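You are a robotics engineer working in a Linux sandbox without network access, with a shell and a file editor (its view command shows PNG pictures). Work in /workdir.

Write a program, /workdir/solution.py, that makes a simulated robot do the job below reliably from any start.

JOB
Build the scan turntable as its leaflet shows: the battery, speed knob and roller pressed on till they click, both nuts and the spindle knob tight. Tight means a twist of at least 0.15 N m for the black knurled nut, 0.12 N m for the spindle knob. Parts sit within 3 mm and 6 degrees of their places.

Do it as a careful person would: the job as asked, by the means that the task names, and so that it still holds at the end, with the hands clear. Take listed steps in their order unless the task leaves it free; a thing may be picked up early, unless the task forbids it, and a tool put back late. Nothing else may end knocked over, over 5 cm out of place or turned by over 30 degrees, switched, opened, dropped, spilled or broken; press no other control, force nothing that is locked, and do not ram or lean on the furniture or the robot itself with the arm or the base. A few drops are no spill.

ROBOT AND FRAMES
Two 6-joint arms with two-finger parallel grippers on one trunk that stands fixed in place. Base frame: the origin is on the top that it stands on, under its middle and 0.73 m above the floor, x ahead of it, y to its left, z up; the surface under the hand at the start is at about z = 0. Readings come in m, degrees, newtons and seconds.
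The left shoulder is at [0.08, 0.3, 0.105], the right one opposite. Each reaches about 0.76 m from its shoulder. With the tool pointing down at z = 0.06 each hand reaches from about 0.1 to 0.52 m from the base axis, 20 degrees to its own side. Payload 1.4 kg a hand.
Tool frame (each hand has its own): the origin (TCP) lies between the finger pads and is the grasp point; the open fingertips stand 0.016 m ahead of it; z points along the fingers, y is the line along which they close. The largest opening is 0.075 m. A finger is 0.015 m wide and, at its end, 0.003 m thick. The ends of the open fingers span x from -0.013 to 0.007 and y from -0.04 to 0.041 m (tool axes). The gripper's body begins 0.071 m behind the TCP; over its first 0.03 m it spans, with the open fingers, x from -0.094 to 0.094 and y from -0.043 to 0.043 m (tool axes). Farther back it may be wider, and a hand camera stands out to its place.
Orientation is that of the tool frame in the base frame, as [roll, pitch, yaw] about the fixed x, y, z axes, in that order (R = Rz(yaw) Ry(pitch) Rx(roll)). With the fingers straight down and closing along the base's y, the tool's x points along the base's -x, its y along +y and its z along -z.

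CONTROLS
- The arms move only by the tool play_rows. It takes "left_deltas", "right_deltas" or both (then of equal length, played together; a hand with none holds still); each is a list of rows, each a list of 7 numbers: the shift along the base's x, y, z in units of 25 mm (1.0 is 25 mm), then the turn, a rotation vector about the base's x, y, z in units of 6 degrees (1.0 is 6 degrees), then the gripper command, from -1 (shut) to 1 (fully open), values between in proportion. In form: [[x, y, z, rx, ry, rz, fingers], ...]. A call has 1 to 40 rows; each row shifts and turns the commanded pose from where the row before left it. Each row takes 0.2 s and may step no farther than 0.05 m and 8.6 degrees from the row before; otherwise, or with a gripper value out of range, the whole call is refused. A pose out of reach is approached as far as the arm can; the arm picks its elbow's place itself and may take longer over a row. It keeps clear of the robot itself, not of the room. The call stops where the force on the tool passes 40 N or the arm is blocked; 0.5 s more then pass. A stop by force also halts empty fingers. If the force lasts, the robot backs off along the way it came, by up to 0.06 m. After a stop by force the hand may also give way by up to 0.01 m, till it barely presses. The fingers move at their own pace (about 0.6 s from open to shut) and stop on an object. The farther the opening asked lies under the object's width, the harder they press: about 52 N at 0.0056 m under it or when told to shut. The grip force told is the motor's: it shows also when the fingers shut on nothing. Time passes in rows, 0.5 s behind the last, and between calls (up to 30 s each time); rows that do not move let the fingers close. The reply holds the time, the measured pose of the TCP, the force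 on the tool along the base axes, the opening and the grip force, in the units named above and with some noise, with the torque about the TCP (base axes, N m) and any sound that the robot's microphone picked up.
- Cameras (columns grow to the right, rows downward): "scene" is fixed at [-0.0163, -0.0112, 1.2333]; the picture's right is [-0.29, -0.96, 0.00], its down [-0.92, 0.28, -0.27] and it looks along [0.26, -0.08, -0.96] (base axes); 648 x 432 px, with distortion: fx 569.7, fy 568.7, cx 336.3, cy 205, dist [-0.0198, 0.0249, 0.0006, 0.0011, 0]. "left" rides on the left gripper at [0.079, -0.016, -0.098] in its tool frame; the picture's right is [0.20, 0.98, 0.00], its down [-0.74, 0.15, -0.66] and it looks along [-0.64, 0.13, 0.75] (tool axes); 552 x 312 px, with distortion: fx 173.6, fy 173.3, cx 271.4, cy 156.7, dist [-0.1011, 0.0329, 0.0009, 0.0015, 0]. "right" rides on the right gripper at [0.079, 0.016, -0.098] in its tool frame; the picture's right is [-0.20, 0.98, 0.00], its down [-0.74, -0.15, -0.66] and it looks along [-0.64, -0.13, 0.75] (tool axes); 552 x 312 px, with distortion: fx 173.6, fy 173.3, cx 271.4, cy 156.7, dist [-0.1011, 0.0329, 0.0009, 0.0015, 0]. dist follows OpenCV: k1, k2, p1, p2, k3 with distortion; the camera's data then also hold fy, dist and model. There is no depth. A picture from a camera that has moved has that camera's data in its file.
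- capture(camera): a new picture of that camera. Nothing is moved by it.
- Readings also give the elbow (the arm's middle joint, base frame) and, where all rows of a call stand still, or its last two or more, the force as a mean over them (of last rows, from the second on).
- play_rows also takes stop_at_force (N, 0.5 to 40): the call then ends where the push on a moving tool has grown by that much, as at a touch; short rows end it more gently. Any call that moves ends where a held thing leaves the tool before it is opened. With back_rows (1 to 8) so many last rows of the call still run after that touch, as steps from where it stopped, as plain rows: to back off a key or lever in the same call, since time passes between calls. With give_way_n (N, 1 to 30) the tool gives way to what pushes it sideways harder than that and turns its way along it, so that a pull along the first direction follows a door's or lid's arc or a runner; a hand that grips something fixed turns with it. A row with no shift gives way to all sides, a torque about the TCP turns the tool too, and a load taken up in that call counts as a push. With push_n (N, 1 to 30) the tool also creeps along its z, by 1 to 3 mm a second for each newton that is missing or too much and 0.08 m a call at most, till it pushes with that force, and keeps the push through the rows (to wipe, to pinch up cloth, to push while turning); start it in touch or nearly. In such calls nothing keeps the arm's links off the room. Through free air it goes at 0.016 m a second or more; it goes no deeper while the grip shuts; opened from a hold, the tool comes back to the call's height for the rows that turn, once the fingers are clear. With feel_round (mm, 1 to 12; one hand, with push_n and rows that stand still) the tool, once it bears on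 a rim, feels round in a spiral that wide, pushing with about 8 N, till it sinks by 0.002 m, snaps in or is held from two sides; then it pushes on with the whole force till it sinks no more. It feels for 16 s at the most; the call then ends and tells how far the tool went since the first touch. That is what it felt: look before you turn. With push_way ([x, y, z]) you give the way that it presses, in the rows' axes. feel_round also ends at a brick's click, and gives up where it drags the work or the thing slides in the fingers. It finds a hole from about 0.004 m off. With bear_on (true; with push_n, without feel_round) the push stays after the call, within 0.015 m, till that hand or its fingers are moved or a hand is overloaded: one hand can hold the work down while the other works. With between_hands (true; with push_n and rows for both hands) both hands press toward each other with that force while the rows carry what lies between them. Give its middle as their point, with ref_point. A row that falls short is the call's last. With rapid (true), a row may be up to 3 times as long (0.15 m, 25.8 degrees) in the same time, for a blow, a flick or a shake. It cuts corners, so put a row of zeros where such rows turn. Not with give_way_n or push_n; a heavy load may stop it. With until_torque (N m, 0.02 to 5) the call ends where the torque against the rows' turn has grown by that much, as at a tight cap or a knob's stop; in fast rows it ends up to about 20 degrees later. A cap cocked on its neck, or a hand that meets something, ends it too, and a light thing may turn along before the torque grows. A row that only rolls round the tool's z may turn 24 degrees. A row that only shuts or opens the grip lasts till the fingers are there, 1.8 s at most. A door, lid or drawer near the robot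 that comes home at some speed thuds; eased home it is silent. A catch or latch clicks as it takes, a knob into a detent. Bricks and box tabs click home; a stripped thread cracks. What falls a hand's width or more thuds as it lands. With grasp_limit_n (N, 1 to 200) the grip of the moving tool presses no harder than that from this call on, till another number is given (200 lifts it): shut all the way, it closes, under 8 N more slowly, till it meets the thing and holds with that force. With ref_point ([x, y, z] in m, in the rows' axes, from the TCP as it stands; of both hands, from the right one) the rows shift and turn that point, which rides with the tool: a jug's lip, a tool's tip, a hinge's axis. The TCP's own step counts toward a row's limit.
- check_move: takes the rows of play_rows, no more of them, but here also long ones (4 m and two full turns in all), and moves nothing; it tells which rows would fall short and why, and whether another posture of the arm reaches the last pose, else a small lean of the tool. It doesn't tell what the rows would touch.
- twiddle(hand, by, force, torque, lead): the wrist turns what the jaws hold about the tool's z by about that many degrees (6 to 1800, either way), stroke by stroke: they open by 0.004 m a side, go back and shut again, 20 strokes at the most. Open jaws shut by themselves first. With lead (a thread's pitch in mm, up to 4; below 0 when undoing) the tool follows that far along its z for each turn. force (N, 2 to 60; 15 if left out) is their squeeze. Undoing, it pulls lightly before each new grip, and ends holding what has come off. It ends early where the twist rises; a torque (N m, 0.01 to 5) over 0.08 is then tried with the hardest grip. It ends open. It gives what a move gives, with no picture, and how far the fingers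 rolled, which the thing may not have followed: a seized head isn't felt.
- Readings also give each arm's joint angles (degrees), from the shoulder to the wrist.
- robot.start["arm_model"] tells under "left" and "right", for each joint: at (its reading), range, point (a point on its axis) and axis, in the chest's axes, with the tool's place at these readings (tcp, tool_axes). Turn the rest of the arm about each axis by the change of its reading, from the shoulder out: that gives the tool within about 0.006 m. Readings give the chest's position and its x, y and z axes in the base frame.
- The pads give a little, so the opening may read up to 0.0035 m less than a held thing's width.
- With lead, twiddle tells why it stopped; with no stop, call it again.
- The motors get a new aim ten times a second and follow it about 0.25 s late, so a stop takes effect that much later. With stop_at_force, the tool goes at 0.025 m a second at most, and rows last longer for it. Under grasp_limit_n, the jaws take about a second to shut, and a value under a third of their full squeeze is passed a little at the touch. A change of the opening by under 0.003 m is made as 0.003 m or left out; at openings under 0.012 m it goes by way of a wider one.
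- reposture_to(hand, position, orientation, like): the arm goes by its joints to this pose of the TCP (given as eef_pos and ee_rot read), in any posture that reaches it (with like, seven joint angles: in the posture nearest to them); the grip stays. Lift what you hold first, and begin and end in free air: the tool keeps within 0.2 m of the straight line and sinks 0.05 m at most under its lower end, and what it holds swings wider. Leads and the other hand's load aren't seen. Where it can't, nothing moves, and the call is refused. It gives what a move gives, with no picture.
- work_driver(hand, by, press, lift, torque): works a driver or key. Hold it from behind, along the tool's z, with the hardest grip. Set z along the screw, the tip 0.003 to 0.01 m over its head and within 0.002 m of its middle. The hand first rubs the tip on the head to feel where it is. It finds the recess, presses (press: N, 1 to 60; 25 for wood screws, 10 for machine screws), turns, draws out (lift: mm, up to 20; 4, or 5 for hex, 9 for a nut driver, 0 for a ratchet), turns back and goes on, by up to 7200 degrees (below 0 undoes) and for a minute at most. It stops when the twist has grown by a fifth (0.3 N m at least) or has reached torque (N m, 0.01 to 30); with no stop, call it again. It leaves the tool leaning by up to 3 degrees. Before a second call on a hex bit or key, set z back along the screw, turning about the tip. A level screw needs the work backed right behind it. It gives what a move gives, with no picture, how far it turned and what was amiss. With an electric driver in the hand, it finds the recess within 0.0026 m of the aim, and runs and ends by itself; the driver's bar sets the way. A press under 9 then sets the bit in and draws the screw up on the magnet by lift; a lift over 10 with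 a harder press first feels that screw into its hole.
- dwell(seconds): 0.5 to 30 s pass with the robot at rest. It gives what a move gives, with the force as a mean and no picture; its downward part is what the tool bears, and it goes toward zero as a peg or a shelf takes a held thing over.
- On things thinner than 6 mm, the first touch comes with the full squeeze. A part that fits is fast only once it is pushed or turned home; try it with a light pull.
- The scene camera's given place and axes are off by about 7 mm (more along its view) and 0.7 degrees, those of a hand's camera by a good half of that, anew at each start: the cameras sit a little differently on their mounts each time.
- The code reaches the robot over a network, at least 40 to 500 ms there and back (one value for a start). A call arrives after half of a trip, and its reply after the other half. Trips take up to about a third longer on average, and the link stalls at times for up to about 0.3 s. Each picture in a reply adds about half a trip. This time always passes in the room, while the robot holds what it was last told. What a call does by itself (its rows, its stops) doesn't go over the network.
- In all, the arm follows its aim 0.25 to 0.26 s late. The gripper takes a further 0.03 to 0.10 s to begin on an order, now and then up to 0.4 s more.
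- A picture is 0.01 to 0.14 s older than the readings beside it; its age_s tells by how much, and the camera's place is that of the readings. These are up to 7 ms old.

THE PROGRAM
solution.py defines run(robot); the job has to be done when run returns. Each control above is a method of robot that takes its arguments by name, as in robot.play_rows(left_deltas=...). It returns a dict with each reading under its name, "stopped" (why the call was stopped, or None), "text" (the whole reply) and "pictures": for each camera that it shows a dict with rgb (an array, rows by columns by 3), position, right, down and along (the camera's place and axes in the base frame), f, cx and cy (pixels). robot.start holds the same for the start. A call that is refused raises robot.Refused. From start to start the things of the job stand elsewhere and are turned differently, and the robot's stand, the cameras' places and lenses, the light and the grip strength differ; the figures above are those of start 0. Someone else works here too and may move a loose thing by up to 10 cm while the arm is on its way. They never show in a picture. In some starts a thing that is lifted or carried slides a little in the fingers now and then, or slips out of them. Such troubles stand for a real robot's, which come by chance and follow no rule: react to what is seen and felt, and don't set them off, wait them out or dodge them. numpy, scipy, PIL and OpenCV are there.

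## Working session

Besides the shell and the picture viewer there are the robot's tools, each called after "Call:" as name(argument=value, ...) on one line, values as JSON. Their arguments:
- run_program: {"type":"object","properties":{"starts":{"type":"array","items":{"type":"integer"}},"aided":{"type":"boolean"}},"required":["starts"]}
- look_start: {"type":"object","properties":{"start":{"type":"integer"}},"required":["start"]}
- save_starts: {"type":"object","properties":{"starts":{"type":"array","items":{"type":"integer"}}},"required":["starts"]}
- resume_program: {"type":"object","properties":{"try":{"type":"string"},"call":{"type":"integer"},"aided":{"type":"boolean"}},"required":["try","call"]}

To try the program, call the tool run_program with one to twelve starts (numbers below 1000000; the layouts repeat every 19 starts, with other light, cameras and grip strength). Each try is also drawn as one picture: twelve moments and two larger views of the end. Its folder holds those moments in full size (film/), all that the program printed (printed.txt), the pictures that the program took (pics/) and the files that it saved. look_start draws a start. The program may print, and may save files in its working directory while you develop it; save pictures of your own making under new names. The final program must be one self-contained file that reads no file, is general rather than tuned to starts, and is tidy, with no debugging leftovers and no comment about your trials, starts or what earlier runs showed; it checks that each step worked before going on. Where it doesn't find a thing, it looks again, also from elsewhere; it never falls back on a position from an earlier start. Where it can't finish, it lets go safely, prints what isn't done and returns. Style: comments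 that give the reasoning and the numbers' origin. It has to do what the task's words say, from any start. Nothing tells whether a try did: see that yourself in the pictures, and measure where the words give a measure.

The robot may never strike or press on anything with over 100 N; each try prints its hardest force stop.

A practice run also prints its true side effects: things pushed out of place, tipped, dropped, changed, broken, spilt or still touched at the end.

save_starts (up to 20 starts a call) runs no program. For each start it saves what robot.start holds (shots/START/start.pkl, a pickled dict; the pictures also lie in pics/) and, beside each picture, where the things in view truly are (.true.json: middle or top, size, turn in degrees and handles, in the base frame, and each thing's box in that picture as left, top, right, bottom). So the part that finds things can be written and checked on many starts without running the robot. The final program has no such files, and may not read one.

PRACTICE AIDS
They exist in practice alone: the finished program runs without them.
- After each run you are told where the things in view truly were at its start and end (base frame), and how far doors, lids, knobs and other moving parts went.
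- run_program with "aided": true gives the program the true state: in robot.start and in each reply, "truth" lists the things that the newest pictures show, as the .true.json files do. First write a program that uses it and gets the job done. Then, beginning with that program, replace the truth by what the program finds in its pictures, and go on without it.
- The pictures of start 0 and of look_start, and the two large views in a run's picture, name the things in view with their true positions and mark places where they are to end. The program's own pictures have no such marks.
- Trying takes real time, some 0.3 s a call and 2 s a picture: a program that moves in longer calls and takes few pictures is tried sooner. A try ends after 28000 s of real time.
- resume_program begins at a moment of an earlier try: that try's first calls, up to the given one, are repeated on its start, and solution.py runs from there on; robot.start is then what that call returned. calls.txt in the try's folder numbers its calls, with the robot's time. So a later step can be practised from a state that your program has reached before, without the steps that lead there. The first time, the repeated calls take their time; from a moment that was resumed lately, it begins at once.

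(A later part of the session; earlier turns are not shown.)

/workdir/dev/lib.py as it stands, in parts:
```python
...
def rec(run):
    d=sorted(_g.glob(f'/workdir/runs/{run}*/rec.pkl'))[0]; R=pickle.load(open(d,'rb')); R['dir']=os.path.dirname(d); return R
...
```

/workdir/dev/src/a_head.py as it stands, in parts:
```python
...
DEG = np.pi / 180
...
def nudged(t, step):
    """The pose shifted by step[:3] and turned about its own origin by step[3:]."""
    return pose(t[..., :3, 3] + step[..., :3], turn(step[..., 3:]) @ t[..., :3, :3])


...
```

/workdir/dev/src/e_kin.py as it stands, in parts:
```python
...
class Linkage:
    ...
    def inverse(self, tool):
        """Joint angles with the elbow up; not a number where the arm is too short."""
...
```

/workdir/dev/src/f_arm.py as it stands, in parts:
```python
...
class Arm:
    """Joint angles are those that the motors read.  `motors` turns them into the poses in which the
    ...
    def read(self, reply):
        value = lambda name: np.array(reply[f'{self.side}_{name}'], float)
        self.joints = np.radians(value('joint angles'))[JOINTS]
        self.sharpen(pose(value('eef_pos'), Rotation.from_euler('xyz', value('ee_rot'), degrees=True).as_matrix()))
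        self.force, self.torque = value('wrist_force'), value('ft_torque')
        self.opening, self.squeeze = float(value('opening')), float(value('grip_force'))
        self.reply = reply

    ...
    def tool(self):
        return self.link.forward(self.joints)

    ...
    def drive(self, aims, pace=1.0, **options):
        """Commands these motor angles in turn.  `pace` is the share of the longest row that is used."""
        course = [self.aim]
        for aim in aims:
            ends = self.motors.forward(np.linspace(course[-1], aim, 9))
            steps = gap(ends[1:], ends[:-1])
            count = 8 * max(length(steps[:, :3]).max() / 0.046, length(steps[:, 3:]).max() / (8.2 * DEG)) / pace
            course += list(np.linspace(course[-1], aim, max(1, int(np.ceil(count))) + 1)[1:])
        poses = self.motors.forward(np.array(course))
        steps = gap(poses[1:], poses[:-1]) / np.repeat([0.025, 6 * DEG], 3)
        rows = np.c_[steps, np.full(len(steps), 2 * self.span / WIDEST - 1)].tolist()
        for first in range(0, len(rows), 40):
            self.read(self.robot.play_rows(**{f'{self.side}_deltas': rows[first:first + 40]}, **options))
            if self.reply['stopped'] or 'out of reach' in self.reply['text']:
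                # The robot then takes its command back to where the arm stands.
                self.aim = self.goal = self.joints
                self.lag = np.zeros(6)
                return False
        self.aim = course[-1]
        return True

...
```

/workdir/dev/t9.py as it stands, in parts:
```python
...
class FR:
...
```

```bash
cd /workdir/dev; head -c 1500 ../runs/010_start17/printed.txt; cat > t15.py <<'E'
from t9 import *
R=rec(sys.argv[1]); rb=FR(0); rb.start=R['start']; A={s:Arm(rb,s) for s in('left','right')}; T={s:a.tool for s,a in A.items()}
for i,(name,kw,r,dt) in enumerate(R['log'][:int(sys.argv[3])]):
    if name!='play_rows': continue
    for s,a in A.items():
        if s+'_deltas' not in kw: continue
        for row in kw[s+'_deltas']: T[s]=nudged(T[s],np.array(row[:6])*np.repeat([.025,6*DEG],3))
        q0=a.joints; a.read(r); q=a.motors.inverse(T[s])
        if i+1>=int(sys.argv[2]): print(i+1,s[0],len(kw[s+'_deltas']),'cmd-q',np.degrees(q-a.joints),'moved',np.degrees(a.joints-q0),'p',(a.tool[:3,3]*1e3).round(1),'F',a.force,r['stopped'] or '','REACH' if 'reach' in r['text'] else '')
E
python t15.py 010 38 69
```

```text
[19 46] left 7 True [-0.6  -0.09  1.62] [-0.16  0.1  -0.09]
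[20 52] left off [-0.01  0.17  0.59 -0.94  0.21 -1.46] sh [-0.18  0.46 -8.67] [ 0.74 -0.31] ext [-1.45 -0.41 -2.13] mnt [ 5.74  0.48 -0.93] [-0.21 -0.25 -0.11]
[36 91] right 7 True [ 1.63 -0.55  0.08] [-0.17 -0.21  0.05]
[37 98] right off [-0.23  0.31 -0.05  5.57 -0.77  3.65] sh [ 0.82 -1.87 -7.6 ] [-0.49 -0.31] ext [ 0.46 -0.38 -1.68] mnt [-4.65 -1.28  2.09] [-0.25 -0.46 -0.23]
[37 98] base [ 411.46 -150.15] -90.35016559193222 [0.411, -0.149, 0.048] -90.0
ck 37
[37 98] speed controller right cost 0.9 0 180 12
[39 104]  hover fit 0.95 [-0.42  1.86 -0.4 ]
[48 113]  settle False 7 low fit 0.84 [ 1.35 -0.46  0.92]
[49 115]  grip 0.0354 52.3 H [-2.87  1.46  2.03]
[60 126]  held 0.70 [ 0.45  0.22 -0.3 ] [-0.51 -0.8   1.24] base 0.68 502 [ 0.49 -0.08  0.26] miss [5.42 3.98 0.77] settle False 8
ck 60
[62 128]  held 0.71 [ 0.54  0.31 -0.5 ] [-0.48 -0.55  1.04] base 0.69 490 [-0.79  1.38  0.81] miss [ 2.75  0.77 -1.25] settle True 1
[69 134] 2:(0.2 0.2 19.4) 5 | 4:(0.1 0.1 19.3) 7 | 6:(0.1 0.2 19.2) 7 | 8:(0.1 0.2 19.0) 8 | 11:(-0.0 0.4 18.6) 8 | 14:(-0.1 0.4 18.4) 10 | 17:(-0.1 0.5 18.3) 12
[76 144]  TRUE speed controller [-90. -42.] [0.014, 0.056] 180.0 22 base [0.411, -0.149, 0.048] -90.0
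ck 76
[76 144] battery left cost 1.5 0 0 24
[78 149]  hover fit 0.81 [ 0.39 -0.72 -2.44]
[87 157]  settle False 7 low fit 0.74 [ 0.18  2.86 -1.88]
[88 159]  grip 0.0292 51.8 H [-3.08 -2.16  8.86]
[99 172]  held 0.87 [ 1.26 -0.65 -0.48] [-38 r 26 cmd-q [-0.05  1.44 -0.94  0.27 -0.35 -0.38] moved [132.51  55.67 -24.47 -16.08  -2.24 -14.37] p [295.4 141.1  75.7] F [-0.6 -3.3 -1. ]  
40 r 6 cmd-q [ 0.24  0.76  0.6  -0.76 -0.21 -0.28] moved [-0.1   0.75  6.74 -6.42 -0.14 -0.09] p [295.7 140.5  39.6] F [0.9 1.7 0.5]  
41 r 1 cmd-q [-0.33  0.77  0.09 -0.37  0.47  0.42] moved [-0.23  0.17  1.31 -1.26  0.76  0.23] p [299.  138.   32.4] F [-1.7 -2.  -0.1]  
42 r 1 cmd-q [ 0.15  0.77 -0.85  0.6  -0.49 -0.33] moved [ 0.35 -0.   -0.48  0.52 -0.56 -0.14] p [295.  140.1  34.5] F [-2.  -3.6 -1.2]  
43 r 1 cmd-q [-0.38  0.67 -0.19 -0.28  0.46 -0.12] moved [-0.39  0.11 -0.67 -0.35  0.29 -0.21] p [300.9 141.8  37.2] F [-0.1  0.4 -0.4]  
44 r 1 cmd-q [ 0.19 -0.14 -0.69  1.38 -0.2   0.63] moved [ 0.31 -0.49  2.02 -0.33 -0.59  0.3 ] p [293.6 137.9  31.3] F [3.8 4.5 0.5]  
45 r 1 cmd-q [-0.21  0.86 -0.26  0.3   0.59  0.44] moved [-0.44  0.59 -2.72  1.63  0.75  0.18] p [300.7 138.8  39. ] F [-3.2 -5.1 -1.1]  
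46 r 1 cmd-q [ 0.42 -0.71  0.65 -0.34 -0.5  -0.28] moved [ 0.37  0.17  1.34 -1.54 -0.32 -0.31] p [297.5 141.2  31.8] F [2.1 0.7 2.6]  
47 r 1 cmd-q [-0.13 -0.75  0.03  0.86 -0.37  0.28] moved [-0.22 -0.32  0.62  0.37 -0.12  0.32] p [296.8 137.1  31.2] F [ 0.2  0.1 -0.3]  
49 r 1 cmd-q [-0.15 -0.69 -0.05  0.88 -0.44  0.07] moved [ 0.02 -0.06  0.08 -0.03  0.07  0.21] p [296.6 137.   31.3] F [ 1.8  1.7 -0.1]  
50 r 2 cmd-q [-0.25 -0.51 -0.69  0.66 -0.46  0.15] moved [ 0.09 -0.23 -3.58  3.6   0.01 -0.09] p [296.2 137.6  49. ] F [ 2.   3.6 -1. ]  
51 r 7 cmd-q [-0.1   0.49 -0.5  -0.1  -0.51 -0.25] moved [-21.85 -22.85  36.78  -8.74  -6.27 -37.84] p [371.6 -48.7  47.6] F [ 0.1 -1.8  1.7]  
53 r 1 cmd-q [ 0.41  0.99 -0.34 -0.49  0.67 -0.43] moved [ 0.57  0.15 -0.17  0.13  0.63 -0.49] p [370.8 -46.9  47.5] F [ 0.6 -0.5  2.2]  
54 r 1 cmd-q [ 0.38  0.93 -1.04 -0.45  0.57 -0.07] moved [ 0.03  0.56 -1.19 -0.19  0.16 -0.51] p [376.2 -42.9  49.6] F [-1.1 -0.5  0.4]  
55 r 1 cmd-q [ 0.37  0.74 -0.72  0.23  0.68  0.79] moved [ 0.02  0.19 -0.32  0.68 -0.11  0.31] p [374.6 -43.5  49.5] F [-0.8 -0.9 -0.3]  
56 r 1 cmd-q [ 0.37  0.61 -0.55 -0.63  0.77  0.7 ] moved [-0.    0.13 -0.17 -0.34  0.05  0.17] p [376.2 -42.2  49.6] F [-1.  -1.4  0.1]  
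57 r 1 cmd-q [ 0.28  0.73 -0.7   0.71  0.64 -0.04] moved [ 0.09 -0.12  0.15  0.17  0.21 -0.17] p [375.3 -43.1  49.7] F [0.6 0.6 0. ]  
58 r 1 cmd-q [ 0.29  0.66 -0.68  0.53  0.64  0.57] moved [-0.01  0.07 -0.02  0.27  0.06  0.32] p [374.4 -44.   49.2] F [-0.5 -0.9 -0.1]  
59 r 1 cmd-q [ 0.29  0.54 -0.44 -0.55  0.44 -0.27] moved [ 0.    0.13 -0.23 -0.19  0.2  -0.15] p [376.3 -43.2  49.6] F [-1.9 -1.4  0. ]  
60 r 1 cmd-q [ 0.21  0.6  -0.49  0.24 -0.34 -0.38] moved [ 0.08 -0.06  0.05  0.57 -0.53  0.11] p [372.9 -43.3  49.4] F [ 0.4 -0.2 -1.2]  
62 r 1 cmd-q [-0.34 -0.67  0.62 -0.7  -0.59 -0.23] moved [-0.29 -0.41  0.75 -1.2  -0.68 -0.36] p [374.4 -42.3  49. ] F [2.2 3.  1.4]  
63 r 2 cmd-q [-0.18  0.57  0.74 -0.9  -0.3  -0.19] moved [-0.15  0.06  0.2  -0.21 -0.29 -0.04] p [374.4 -42.6  47.7] F [0.3 0.8 5.4]  
64 r 1 cmd-q [-0.23  0.74  0.92 -1.17 -0.37 -0.25] moved [ 0.05 -0.07  0.14 -0.15  0.07  0.06] p [374.3 -42.5  47.6] F [0.6 1.8 6.8]  
65 r 1 cmd-q [-0.21  0.82  1.25 -1.58 -0.37 -0.23] moved [-0.01  0.02 -0.01 -0.01 -0.   -0.01] p [374.4 -42.5  47.5] F [0.9 2.  7.3]  
66 r 1 cmd-q [-0.21  0.92  1.53 -1.97 -0.34 -0.13] moved [-0.    0.01  0.03 -0.03 -0.02 -0.1 ] p [374.4 -42.5  47.3] F [0.7 1.1 8.4]  
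67 r 1 cmd-q [-0.19  1.14  1.81 -2.35 -0.32 -0.14] moved [-0.02 -0.06  0.17 -0.25 -0.02  0.01] p [374.6 -42.4  47. ] F [-0.7  0.6  8.4]  
68 r 1 cmd-q [-0.19  1.29  2.25 -2.93 -0.32 -0.14] moved [ 0.01  0.02  0.01 -0.04  0.    0.01] p [374.6 -42.3  46.8] F [ 0.1  1.9 10.3]  
69 r 1 cmd-q [-0.18  1.59  2.49 -3.33 -0.3  -0.16] moved [-0.01 -0.12  0.21 -0.23 -0.02  0.02] p [374.6 -42.3  46.7] F [ 1.   1.6 11.8]  
```

View /workdir/runs/010_start17/film.png

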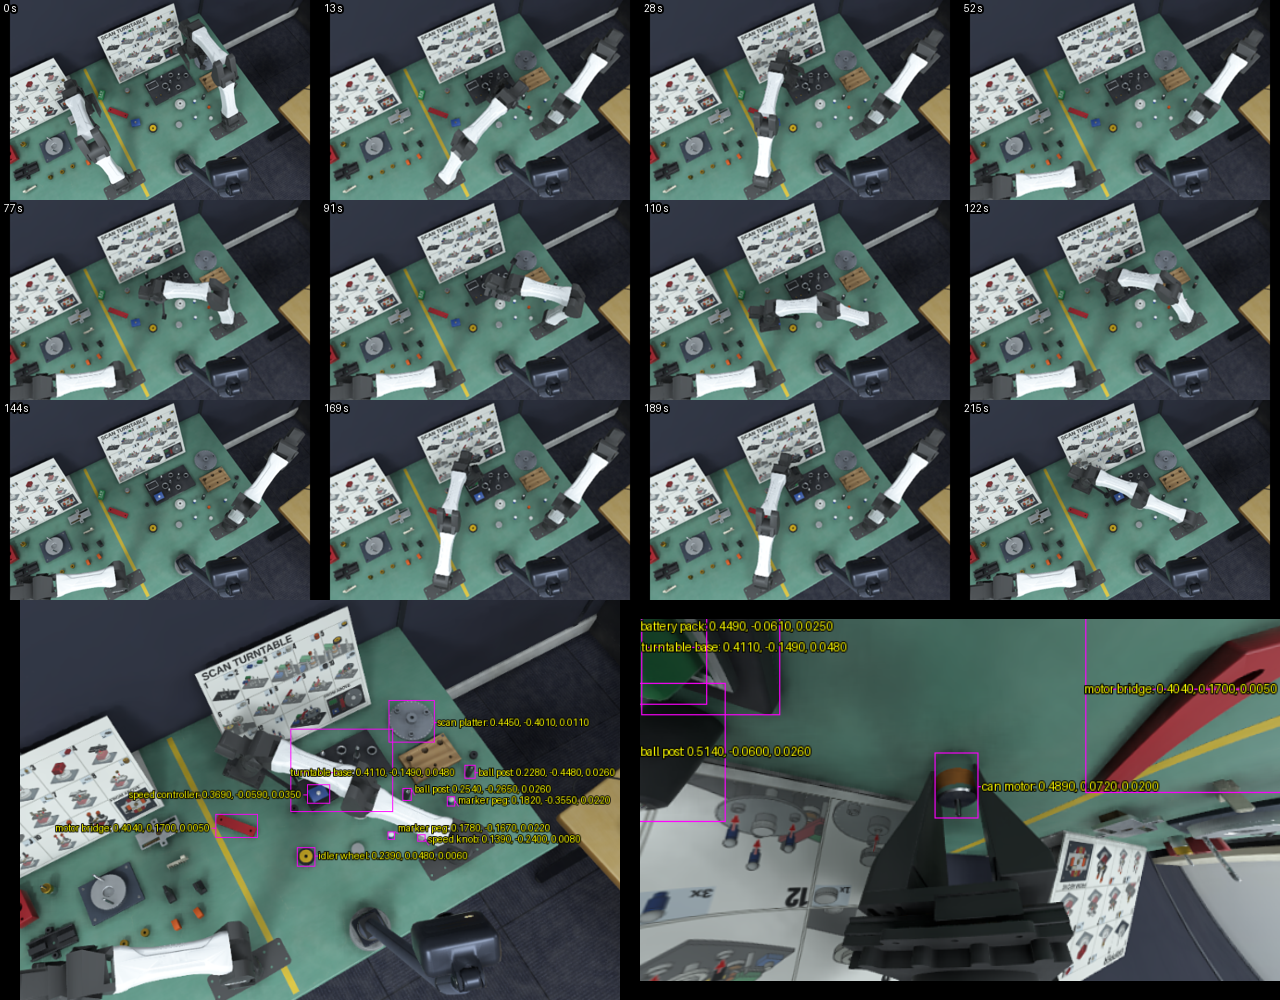

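```bash
cd /workdir/dev; wc -l src/*.py *.py
```

```text
   110 src/a_head.py
   168 src/b_shapes.py
    64 src/c_kit.py
   170 src/d_view.py
   164 src/e_kin.py
   179 src/f_arm.py
    79 src/g_calib.py
    37 aid.py
    25 bba.py
    83 bfit.py
     9 build.py
    30 col.py
    35 dims.py
    17 e1.py
    19 e2.py
    35 e3.py
    42 e4.py
    56 e5.py
    25 ffit.py
    31 fke.py
    44 kin.py
    19 lib.py
    22 mock.py
    48 mot.py
    39 rec.py
    30 t1.py
    19 t10.py
     6 t11.py
    36 t12.py
     7 t13.py
     6 t14.py
     9 t15.py
     8 t16.py
    39 t17.py
    12 t2.py
    18 t3.py
     8 t4.py
    15 t5.py
    15 t6.py
     3 t7.py
    13 t8.py
    20 t9.py
    88 vis.py
    32 vw.py
    19 x1.py
     4 x2.py
   107 xl.py
  2064 total
```

```bash
cd /workdir/dev; cat src/a_head.py src/b_shapes.py src/c_kit.py
```

```text
"""Builds the scan turntable as its leaflet shows."""

import copy
import itertools

import cv2
import numpy as np
from scipy import ndimage
from scipy.optimize import least_squares
from scipy.spatial.transform import Rotation

MM = 0.001
DEG = np.pi / 180
UP = np.array([0.0, 0.0, 1.0])


# ---------------------------------------------------------------------------
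# Poses: 4 x 4 matrices; all helpers also take stacks of them.
# ---------------------------------------------------------------------------

def turn(vector):
    """Rotation matrix of a rotation vector."""
    vector = np.asarray(vector, float)
    flat = Rotation.from_rotvec(vector.reshape(-1, 3)).as_matrix()
    return flat.reshape(vector.shape[:-1] + (3, 3))


def turn_vector(matrix):
    """Rotation vector of a rotation matrix."""
    flat = Rotation.from_matrix(matrix.reshape(-1, 3, 3)).as_rotvec()
    return flat.reshape(matrix.shape[:-1])


def about(axis, angle):
    """Rotation about the x, y or z axis (0, 1, 2)."""
    return turn(np.asarray(angle, float)[..., None] * np.eye(3)[axis])


def pose(position=(0, 0, 0), rotation=np.eye(3)):
    position = np.asarray(position, float)
    out = np.zeros(np.broadcast_shapes(position.shape[:-1], rotation.shape[:-2]) + (4, 4))
    out[..., :3, :3], out[..., :3, 3], out[..., 3, 3] = rotation, position, 1
    return out


def standing(x, y, yaw=0.0, z=0.0):
    """Pose of an upright thing."""
    return pose(np.stack(np.broadcast_arrays(x, y, z), -1), about(2, yaw))


def inverse(t):
    back = np.swapaxes(t[..., :3, :3], -1, -2)
    return pose(-(back @ t[..., :3, 3:])[..., 0], back)


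def carry(t, points):
    """Points (n x 3) taken through a pose, or through each pose of a stack."""
    return points @ np.swapaxes(t[..., :3, :3], -1, -2) + t[..., None, :3, 3]


def shifted(t, shift):
    return pose(t[..., :3, 3] + shift, t[..., :3, :3])


def raised(t, height):
    return shifted(t, np.asarray(height)[..., None] * UP)


def nudged(t, step):
    """The pose shifted by step[:3] and turned about its own origin by step[3:]."""
    return pose(t[..., :3, 3] + step[..., :3], turn(step[..., 3:]) @ t[..., :3, :3])


def gap(a, b):
    """The step that nudges pose b into pose a."""
    spin = turn_vector(a[..., :3, :3] @ np.swapaxes(b[..., :3, :3], -1, -2))
    return np.concatenate([a[..., :3, 3] - b[..., :3, 3], spin], -1)


def yaw_of(t):
    return np.arctan2(t[..., 1, 0], t[..., 0, 0])


def lean_of(t):
    """Angle between a pose's z axis and the vertical."""
    return np.arccos(np.clip(t[..., 2, 2], -1, 1))


def wrapped(angle, period=2 * np.pi):
    return (angle + period / 2) % period - period / 2


def length(v):
    return np.linalg.norm(v, axis=-1)


def unit(v):
    return v / (length(v)[..., None] + 1e-12)


def lever(arm):
    """Matrix that turns a step about one point into the same step about a point `arm` from it."""
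    out = np.eye(6)
    out[:3, 3:] = np.cross(np.eye(3), arm).T
    return out


def spread(shift, spin):
    """Covariance of a step from the standard deviations of its shift and its turn."""
    return np.diag(np.r_[np.broadcast_to(shift, 3), np.broadcast_to(spin, 3)] ** 2)


# ---------------------------------------------------------------------------
# Shapes.  A thing's frame has its origin in the middle of its foot, z up.
# Solids are given in mm.  An edge's sign tells which side of it is brighter
# (+1 outside, -1 inside, 0 either).
# ---------------------------------------------------------------------------

def circle_edge(x, y, radius, z, sign, pitch):
    angle = np.linspace(0, 2 * np.pi, max(8, 4 * round(np.pi / 2 * radius / pitch)), endpoint=False)
    c, s, zero = np.cos(angle), np.sin(angle), 0 * angle
    return np.c_[x + radius * c, y + radius * s, zero + z, -s, c, zero, zero + sign]


def line_edge(start, end, sign, pitch):
    """Rows of point, direction and sign along a straight edge."""
    start, run = np.array(start), np.subtract(end, start)
    count = max(1, round(length(run) / pitch))
    share = (np.arange(count)[:, None] + 0.5) / count
    return np.c_[start + share * run, np.tile(np.r_[unit(run), sign], (count, 1))]


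def slab_span(start, run, low, high):
    """Where along rays they enter and leave the space between two parallel planes."""
    a, b = (low - start) / run, (high - start) / run
    return np.minimum(a, b), np.maximum(a, b)


SKIN = 0.4 * MM  # Solids are shrunk by this for sight lines, so that they don't hide their own edges.


class Cylinder:
    def __init__(self, radius, low, high, colour, top=None, at=(0, 0), sign=0):
        self.radius, self.low, self.high = radius * MM, low * MM, high * MM
        self.at, self.side_colour, self.top_colour = np.array(at) * MM, colour, top or colour
        self.sign = sign

    def distance(self, points):
        out = np.hypot(points[..., 0] - self.at[0], points[..., 1] - self.at[1]) - self.radius
        over = np.maximum(points[..., 2] - self.high, self.low - points[..., 2])
        return np.hypot(np.maximum(out, 0), np.maximum(over, 0)) + np.minimum(np.maximum(out, over), 0)

    def hides(self, points, run):
        enter, leave = slab_span(points[:, 2], run[:, 2], self.low + SKIN, self.high - SKIN)
        enter, leave = np.maximum(enter, 0), np.minimum(leave, 1)
        off, flat = points[:, :2] - self.at, run[:, :2]
        nearest = np.clip(-(off * flat).sum(1) / (flat * flat).sum(1), enter, leave)
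        return (enter < leave) & (length(off + nearest[:, None] * flat) < self.radius - SKIN)

    def edges(self, eye, pitch):
        out = [circle_edge(*self.at, self.radius, self.high, self.sign, pitch),
               circle_edge(*self.at, self.radius, self.low, 0, pitch)]
        way = eye[:2] - self.at
        half = np.arccos(min(1, self.radius / length(way)))
        for angle in np.arctan2(way[1], way[0]) + np.array([-half, half]):
            foot = self.at + self.radius * np.array([np.cos(angle), np.sin(angle)])
            out.append(line_edge([*foot, self.low], [*foot, self.high], 0, pitch))
        return out

    def surface(self, pitch):
        out = []
        for z in np.linspace(self.low, self.high, 2 + int((self.high - self.low) / pitch)):
            out.append((circle_edge(*self.at, self.radius, z, 0, pitch)[:, :3], self.side_colour))
        for radius in np.arange(self.radius - pitch / 2, 0, -pitch):
            out.append((circle_edge(*self.at, radius, self.high, 0, pitch)[:, :3], self.top_colour))
        return out


class Box:
    def __init__(self, size, low, high, colour, top=None, at=(0, 0), sign=0):
        self.low_corner = np.r_[np.array(at) - np.array(size) / 2, low] * MM
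        self.high_corner = np.r_[np.array(at) + np.array(size) / 2, high] * MM
        self.side_colour, self.top_colour, self.sign = colour, top or colour, sign

    def distance(self, points):
        out = np.maximum(points - self.high_corner, self.low_corner - points)
        return length(np.maximum(out, 0)) + np.minimum(out.max(-1), 0)

    def hides(self, points, run):
        enter, leave = slab_span(points, run, self.low_corner + SKIN, self.high_corner - SKIN)
        return np.maximum(enter.max(1), 0) < np.minimum(leave.min(1), 1)

    def edges(self, eye, pitch):
        """With a sign, only the outline is given: between its own faces the contrast is poor."""
        (x0, y0, z0), (x1, y1, z1) = self.low_corner, self.high_corner
        corners = np.array([[x0, y0], [x1, y0], [x1, y1], [x0, y1]])
        out = []
        for a, b in zip(corners, np.roll(corners, -1, 0)):
            facing = (eye[:2] - a) @ [b[1] - a[1], a[0] - b[0]] > 0
            if facing:
                out.append(line_edge([*a, z0], [*b, z0], self.sign, pitch))
            if not (facing and self.sign):
                out.append(line_edge([*a, z1], [*b, z1], self.sign, pitch))
            out.append(line_edge([*a, z0], [*a, z1], 0, pitch))
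        return out

    def surface(self, pitch):
        axes = [np.linspace(a, b, 2 + int((b - a) / pitch)) for a, b in zip(self.low_corner, self.high_corner)]
        grid = np.stack(np.meshgrid(*axes, indexing='ij'), -1)
        sides = [grid[0], grid[-1], grid[:, 0], grid[:, -1]]
        return [(s.reshape(-1, 3), self.side_colour) for s in sides] + [(grid[:, :, -1].reshape(-1, 3), self.top_colour)]


class Ball:
    def __init__(self, radius, z, colour):
        self.radius, self.middle, self.colour = radius * MM, z * MM * UP, colour

    def distance(self, points):
        return length(points - self.middle) - self.radius

    def hides(self, points, run):
        off = points - self.middle
        nearest = np.clip(-(off * run).sum(1) / (run * run).sum(1), 0, 1)
        return length(off + nearest[:, None] * run) < self.radius - SKIN

    def edges(self, eye, pitch):
        way = unit(eye - self.middle)
        across = unit(np.cross(UP + 1e-6, way))
        axes = np.array([across, np.cross(way, across), way])
        rim = circle_edge(0, 0, self.radius, 0, 0, pitch)
        return [np.c_[rim[:, :3] @ axes + self.middle, rim[:, 3:6] @ axes, rim[:, 6]]]

    def surface(self, pitch):
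        angles = np.arange(pitch / 2, np.pi * self.radius, pitch) / self.radius
        return [(circle_edge(0, 0, self.radius * np.sin(a), self.radius * np.cos(a), 0, pitch)[:, :3] + self.middle,
                 self.colour) for a in angles]


class Shape:
    """Solids, and the edges of holes and rims on their tops: rings (x, y, radius, z, sign) and
    frames (x, y, length, width, z, sign)."""

    def __init__(self, solids, rings=(), frames=(), pitch=1.5):
        self.solids, self.pitch = solids, pitch * MM
        self.marks = [circle_edge(*np.multiply(ring[:4], MM), ring[4], self.pitch) for ring in rings]
        for x, y, a, b, z, sign in frames:
            corners = (np.array([[-a, -b, 0], [a, -b, 0], [a, b, 0], [-a, b, 0]]) / 2 + [x, y, z]) * MM
            self.marks += [line_edge(p, q, sign, self.pitch) for p, q in zip(corners, np.roll(corners, -1, 0))]
        self.pieces = [np.vstack([points for points, _ in solid.surface(6 * MM)]) for solid in solids]
        self.hull = np.vstack(self.pieces)
        self.height = self.hull[:, 2].max()
        self.radius = length(self.hull[:, :2]).max()
        self.middle = UP * self.height / 2
        self.reach = np.hypot(self.radius, self.height / 2)

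    def distance(self, points):
        return np.min([solid.distance(points) for solid in self.solids], 0)

    def hides(self, points, eye):
        run = eye - points
        run = np.where(np.abs(run) < 1e-9, 1e-9, run)
        return np.any([solid.hides(points, run) for solid in self.solids], 0)

    def edges(self, eye):
        """The edge points that can be seen from `eye`."""
        rows = np.vstack(self.marks + [e for solid in self.solids for e in solid.edges(eye, self.pitch)])
        return rows[~self.hides(rows[:, :3], eye)]


class Thing:
    """A shape that stands somewhere."""

    def __init__(self, shape, place):
        self.shape, self.pose = shape, place

    @property
    def pieces(self):
        return [carry(self.pose, piece) for piece in self.shape.pieces]


# ---------------------------------------------------------------------------
# The kit.  Sizes were measured by fitting these shapes to close pictures from all sides.
# ---------------------------------------------------------------------------

def thirds(radius, middle=0.0):
    return [(middle + radius * np.cos(a), radius * np.sin(a)) for a in np.radians([0, 120, 240])]


# Places on the base plate, whose x runs from the battery's end to the turntable's (mm).
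FRAME, PINS, MOTOR_RING, AXLE, SPINDLE = (-88.4, 37.8), (-88.9, -34.9), (-29.5, 0), (1.3, 0), (52, 0)
STUDS = [(-29.5, -43), (-29.5, 43)]
POST_RINGS = thirds(48.2, SPINDLE[0])


def stepped_pin(at, *steps):
    """A pin on the plate, from the radius and the top of each of its steps."""
    lows = [10] + [top for _, top in steps]
    return [Cylinder(radius, low, top, 'metal', at=at) for (radius, top), low in zip(steps, lows)]


BASE = Shape(
    [Box((250, 140), 0, 10, 'dark', sign=1), Cylinder(17.3, 10, 22, 'metal', at=MOTOR_RING, sign=-1)]
    + [Cylinder(2.2, 10, 17, 'yellow', at=(PINS[0] + x, PINS[1]), sign=-1) for x in (-14, 14)]
    + [Cylinder(13.2, 10, 22, 'metal', at=at, sign=-1) for at in POST_RINGS]
    + [solid for at in STUDS for solid in stepped_pin(at, (6, 55), (2.5, 73.5))]
    + stepped_pin(AXLE, (6.4, 40), (3.5, 57.7)) + stepped_pin(SPINDLE, (8.9, 40), (4.8, 84), (2.4, 94.5)),
    rings=[(*MOTOR_RING, 13, 22, 1)] + [(*at, 9, 22, 1) for at in POST_RINGS],
    frames=[(*FRAME, 61.3, 39.7, 16, -1), (*FRAME, 51.8, 30.2, 16, 1)], pitch=3)


class Kind(Shape):
    """A kind of part.  It is gripped with the fingertips `tip` above its foot, across one of its
    `widths` (along its y and, if there are two, along its x), or anyhow if the grip is `round`.
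    Turned by `period` degrees it looks the same."""

    def __init__(self, name, solids, tip, widths, round=True, period=15, **marks):
        super().__init__(solids, **marks)
        self.name, self.tip, self.period = name, tip * MM, period
        self.grips = {yaw: widths[0] * MM for yaw in range(0, 360, 15)} if round else {
            yaw + half: width * MM for yaw, width in zip((0, 90), widths) for half in (0, 180) if width}


CONTROLLER = Kind('speed controller', [Box((46, 36), 0, 16, 'blue'), Cylinder(5.6, 16, 19, 'metal'),
                                       Cylinder(3, 19, 30, 'metal')], 6, (36, 46), round=False, period=180)
BATTERY = Kind('battery', [Box((52, 30), 0, 19.5, 'green')], 10, (30, 52), round=False, period=180)
MOTOR = Kind('motor', [Cylinder(13, 0, 4, 'metal'), Cylinder(13, 4, 21, 'orange'), Cylinder(13, 21, 26, 'metal'),
                       Cylinder(2, 26, 38, 'metal')], 16, (26,))
SPEED_KNOB = Kind('speed knob', [Cylinder(9.6, 0, 15, 'white')], 5, (20,))
ROLLER = Kind('roller', [Cylinder(8, 0, 12.5, 'orange')], 5, (16,))
IDLER = Kind('idler', [Cylinder(22, 0, 11.7, 'black')], 5, (44,), rings=[(0, 0, 17, 11.7, -1), (0, 0, 3.8, 11.7, 1)])
DRUM = Kind('drum', [Cylinder(28, 0, 11.7, 'white'), Cylinder(16, 11.7, 21.7, 'white')], 16, (32,),
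            rings=[(0, 0, 5.1, 21.7, 1)])
POST = Kind('ball post', [Cylinder(9, 0, 45, 'dark'), Ball(6.7, 44.5, 'metal')], 28, (18,))
BRIDGE = Kind('bridge', [Box((26, 110), 0, 9.7, 'red')], 4.5, (0, 26), round=False, period=180,
              rings=[(0, y, 3.3, 9.7, 1) for y in (-43, 43)])
NUT = Kind('nut', [Cylinder(11, 0, 15.7, 'black')], 6, (22,), rings=[(0, 0, 3, 15.7, 1)])
BOSSES = thirds(48)
PLATTER = Kind('platter', [Cylinder(64, 0, 5.7, 'grey'), Cylinder(15, 5.7, 21.7, 'grey')]
               + [Cylinder(7.6, 5.7, 15, 'grey', at=at) for at in BOSSES], 11, (30,), period=120,
               rings=[(0, 0, 5.2, 21.7, 1)] + [(*at, 4, 15, 1) for at in BOSSES])
SPINDLE_KNOB = Kind('spindle knob', [Cylinder(16, 0, 15.7, 'metal')], 6, (32,))
PEG = Kind('marker peg', [Cylinder(3.8, 0, 10, 'blue'), Cylinder(6.4, 10, 30.5, 'blue'), Ball(8, 36.7, 'white')], 22, (16,))
```

```bash
cd /workdir/dev; cat src/d_view.py
```

```text
# ---------------------------------------------------------------------------
# Pictures, and fitting a shape's edges to one.
# ---------------------------------------------------------------------------

def sample(image, pixels):
    """Interpolated values of an image at an array of (column, row)."""
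    grid = pixels.reshape(-1, pixels.shape[-2], 2).astype(np.float32)
    out = cv2.remap(image, grid, None, cv2.INTER_CUBIC, borderMode=cv2.BORDER_REPLICATE)
    return out.reshape(pixels.shape[:-1] + image.shape[2:])


class View:
    """A picture with its camera.  `pose` is the best guess of where the camera truly was, and
    `blind` marks the pixels in which the robot is in the way."""

    def __init__(self, picture):
        self.rgb = np.asarray(picture['rgb'], np.float32)
        left, _, right = np.linalg.svd(np.array([picture[k] for k in ('right', 'down', 'along')], float).T)
        self.told = self.pose = pose(picture['position'], left @ right)
        self.focus = np.array([picture['f'], picture.get('fy', picture['f'])])
        self.centre = np.array([picture['cx'], picture['cy']])
        self.dist = np.array(picture.get('dist', np.zeros(5)), float)
        self.size = np.array(self.rgb.shape[1::-1])
        self.blind = np.zeros(self.rgb.shape[:2], np.uint8)

    @property
    def eye(self):
        return self.pose[:3, 3]

    def to_pixels(self, local):
        """Pixels of points in the camera's frame (OpenCV's lens model)."""
        x, y = (local[..., i] / np.maximum(local[..., 2], MM) for i in (0, 1))
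        k1, k2, p1, p2, k3 = self.dist
        r2 = np.minimum(x * x + y * y, 4)  # Beyond the picture's corners the polynomial means nothing.
        gain = 1 + r2 * (k1 + r2 * (k2 + r2 * k3))
        bent = [x * gain + 2 * p1 * x * y + p2 * (r2 + 2 * x * x), y * gain + p1 * (r2 + 2 * y * y) + 2 * p2 * x * y]
        return np.stack(bent, -1) * self.focus + self.centre

    def project(self, points):
        return self.to_pixels((points - self.eye) @ self.pose[:3, :3])

    def on_plane(self, pixels, z=0.0):
        """Where the pixels' sight lines meet a level plane (far away, if they don't)."""
        pixels = np.asarray(pixels, float)
        matrix = np.array([[self.focus[0], 0, self.centre[0]], [0, self.focus[1], self.centre[1]], [0, 0, 1]])
        flat = cv2.undistortPointsIter(pixels.reshape(-1, 1, 2), matrix, self.dist, None, None, (3, 20, 1e-6))
        rays = np.c_[flat[:, 0], np.ones(len(flat))] @ self.pose[:3, :3].T
        points = self.eye + rays * ((z - self.eye[2]) / np.minimum(rays[:, 2:], -1e-3))
        return points.reshape(pixels.shape[:-1] + (3,))

    def shows(self, pixels, border=3):
        inside = ((pixels >= border) & (pixels < self.size - 1 - border)).all(-1)
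        whole = np.clip(pixels + 0.5, 0, self.size - 1).astype(int)
        return inside & (self.blind[whole[..., 1], whole[..., 0]] == 0)

    def blank(self, points, margin):
        """Marks the convex hull of these points, widened by `margin` pixels, as blind."""
        local = (points - self.eye) @ self.pose[:3, :3]
        pixels = self.to_pixels(local[local[:, 2] > 10 * MM])
        if len(pixels) > 2:
            hull = cv2.convexHull(np.clip(pixels, -5000, 5000).round().astype(np.int32))
            cv2.fillConvexPoly(self.blind, hull, 1)
            cv2.polylines(self.blind, [hull], True, 1, 2 * margin)

    def edge_marks(self, shape, place, others=()):
        """The shape's edge points that show here: world points, their pixels, the edges' normals
        in the picture (pointing outward where the edge has a sign), and the signs."""
        rows = shape.edges(carry(inverse(place), self.eye[None])[0])
        points, ways = carry(place, rows[:, :3]), rows[:, 3:6] @ place[:3, :3].T
        pixels = self.project(points)
        seen = self.shows(pixels)
        for other in others:
            back = inverse(other.pose)
            seen[seen] = ~other.shape.hides(carry(back, points[seen]), carry(back, self.eye[None])[0])
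        points, pixels, ways = points[seen], pixels[seen], ways[seen]
        along = unit(self.project(points + 0.1 * MM * ways) - pixels)
        return points, pixels, along[:, ::-1] * [-1, 1], rows[seen, 6]

    def edge_profiles(self, pixels, normals, signs, reach):
        """Strength of the colour step across each mark, at offsets of up to `reach` pixels, and
        the local brightness, against which a step is weighed."""
        offsets = np.arange(-reach - 1, reach + 1.1, 0.5)
        line = pixels[:, None] + offsets[:, None] * normals[:, None]
        along = (normals[:, ::-1] * [-1, 1])[:, None]
        colours = sum(sample(self.rgb, line + k * along) for k in (-1, 0, 1)) / 3
        step = (colours[:, 4:] - colours[:, :-4]) / 2
        strength = np.where(signs[:, None] == 0, np.sqrt((step * step).mean(2)),
                            np.maximum(signs[:, None] * step.mean(2), 0))
        return offsets[2:-2], strength, colours[:, 2:-2].mean(2) + 40

    def nearest_edges(self, pixels, normals, signs, reach):
        """For each mark the offset of the likeliest edge, and a weight from 0 to 1 for its clarity."""
        offsets, strength, level = self.edge_profiles(pixels, normals, signs, reach)
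        before, here, after = strength[:, :-2], strength[:, 1:-1], strength[:, 2:]
        contrast = np.where((here >= before) & (here > after), here / level[:, 1:-1], 0)
        best = np.argmax(np.sqrt(contrast) * np.exp(-(offsets[1:-1] / reach) ** 2), 1)
        before, here, after, contrast = (a[np.arange(len(best)), best] for a in (before, here, after, contrast))
        vertex = 0.5 * (before - after) / np.minimum(before - 2 * here + after, -1e-6)
        # The grain of the pictures alone gives contrasts of about 0.015.
        return offsets[best + 1] + 0.5 * np.clip(vertex, -1, 1), np.clip((contrast - 0.015) / 0.05, 0, 1)

    def pixel_rates(self, points, normals):
        """Pixels that each mark moves along its normal for a metre of shift in x, y and z."""
        moved = self.project(points + 0.01 * MM * np.eye(3)[:, None]) - self.project(points)
        return (moved * normals).sum(2).T / (0.01 * MM)


class Fit:
    """Pose of a shape as one view shows it.  `doubt` is the covariance of the guess (of a step
    about the shape's origin).  Gives `pose`, `info` (inverse covariance from the picture alone),
    `count` (edge points in view) and `match` (the share of them that lie on an edge)."""

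    def __init__(self, view, shape, guess, doubt, others=(), reaches=(4, 3, 2, 2), start=None):
        self.pose, self.doubt = guess if start is None else start, doubt
        self.info, self.count, self.match = np.zeros((6, 6)), 0, 0.0
        prior = np.linalg.inv(doubt)
        for reach in reaches:
            points, pixels, normals, signs = view.edge_marks(shape, self.pose, others)
            self.count = len(points)
            if self.count < 10:
                self.match = 0.0
                return
            offsets, clarity = view.nearest_edges(pixels, normals, signs, reach)
            rates = view.pixel_rates(points, normals)
            rates = np.c_[rates, np.cross(points - self.pose[:3, 3], rates)]
            # Neighbouring marks share their errors: all together count like 60 of 0.35 pixels each.
            worth = clarity * np.where(signs == 0, 0.6, 1) / (0.35 ** 2 * max(2, self.count / 60))
            away, step = gap(self.pose, guess), np.zeros(6)
            for scale in reach * np.array([1, 0.5, 0.33, 0.25, 0.25]):
                weights = worth / (1 + ((offsets - rates @ step) / scale) ** 2)
                self.info = rates.T @ (weights[:, None] * rates)
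                step = np.linalg.solve(self.info + prior, rates.T @ (weights * offsets) - prior @ away)
            self.pose = nudged(self.pose, step)
            self.match = np.mean(np.minimum(2 * clarity, 1) * (np.abs(offsets - rates @ step) < 0.9))
        self.doubt = np.linalg.inv(self.info + prior)


def edge_scores(view, shape, guess, places, others=(), blur=1.0):
    """How well the shape's edges lie on the picture's, for each of a stack of poses near a guess."""
    points, _, normals, signs = view.edge_marks(shape, guess, others)
    if len(points) < 10:
        return np.zeros(len(places))
    soft = np.log(cv2.GaussianBlur(view.rgb, (0, 0), blur) + 40)
    slopes = [cv2.Sobel(soft, -1, 1 - k, k) * (view.blind == 0)[..., None].astype(np.float32) / 8 for k in (0, 1)]
    keep = slice(None, None, 1 + len(points) // 400)
    points, normals, signs = carry(inverse(guess), points[keep]), normals[keep].astype(np.float32), signs[keep]
    scores = []
    for batch in np.array_split(places, 1 + len(places) // 500):
        pixels = view.project(carry(batch, points)).astype(np.float32)
        step = sum(cv2.remap(slopes[k], pixels, None, cv2.INTER_LINEAR) * normals[:, k, None] for k in (0, 1))
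        value = np.where(signs == 0, 0.6 * np.sqrt((step * step).mean(2)), signs * step.mean(2))
        scores.append(np.clip(value * (1 + blur) / 0.12, -0.5, 1).mean(1))
    return np.concatenate(scores)


def search_fit(view, shape, guess, doubt, others=()):
    """A Fit from a guess that may be many pixels off: poses are drawn at random from the doubt,
    and then again more narrowly around the best of them."""
    random = np.random.default_rng(0)
    draw = lambda count: random.multivariate_normal(np.zeros(6), doubt, count)
    rough = view.project(nudged(guess, draw(50))[:, :3, 3]).std(0).max()
    steps, width = 1.2 * draw(int(np.clip(12 * rough ** 2, 300, 5000))), min(0.5, 3 / rough)
    for blur, kept in (1.8, 24), (1.4, 12), (1.0, 3):
        steps = steps[np.argsort(-edge_scores(view, shape, guess, nudged(guess, steps), others, blur))[:kept]]
        if kept > 3:
            steps, width = np.vstack([steps, steps.repeat(40, 0) + width * draw(40 * kept)]), width * 0.6
    return max((Fit(view, shape, guess, doubt, others, start=nudged(guess, step)) for step in steps),
               key=lambda fit: fit.match)
```

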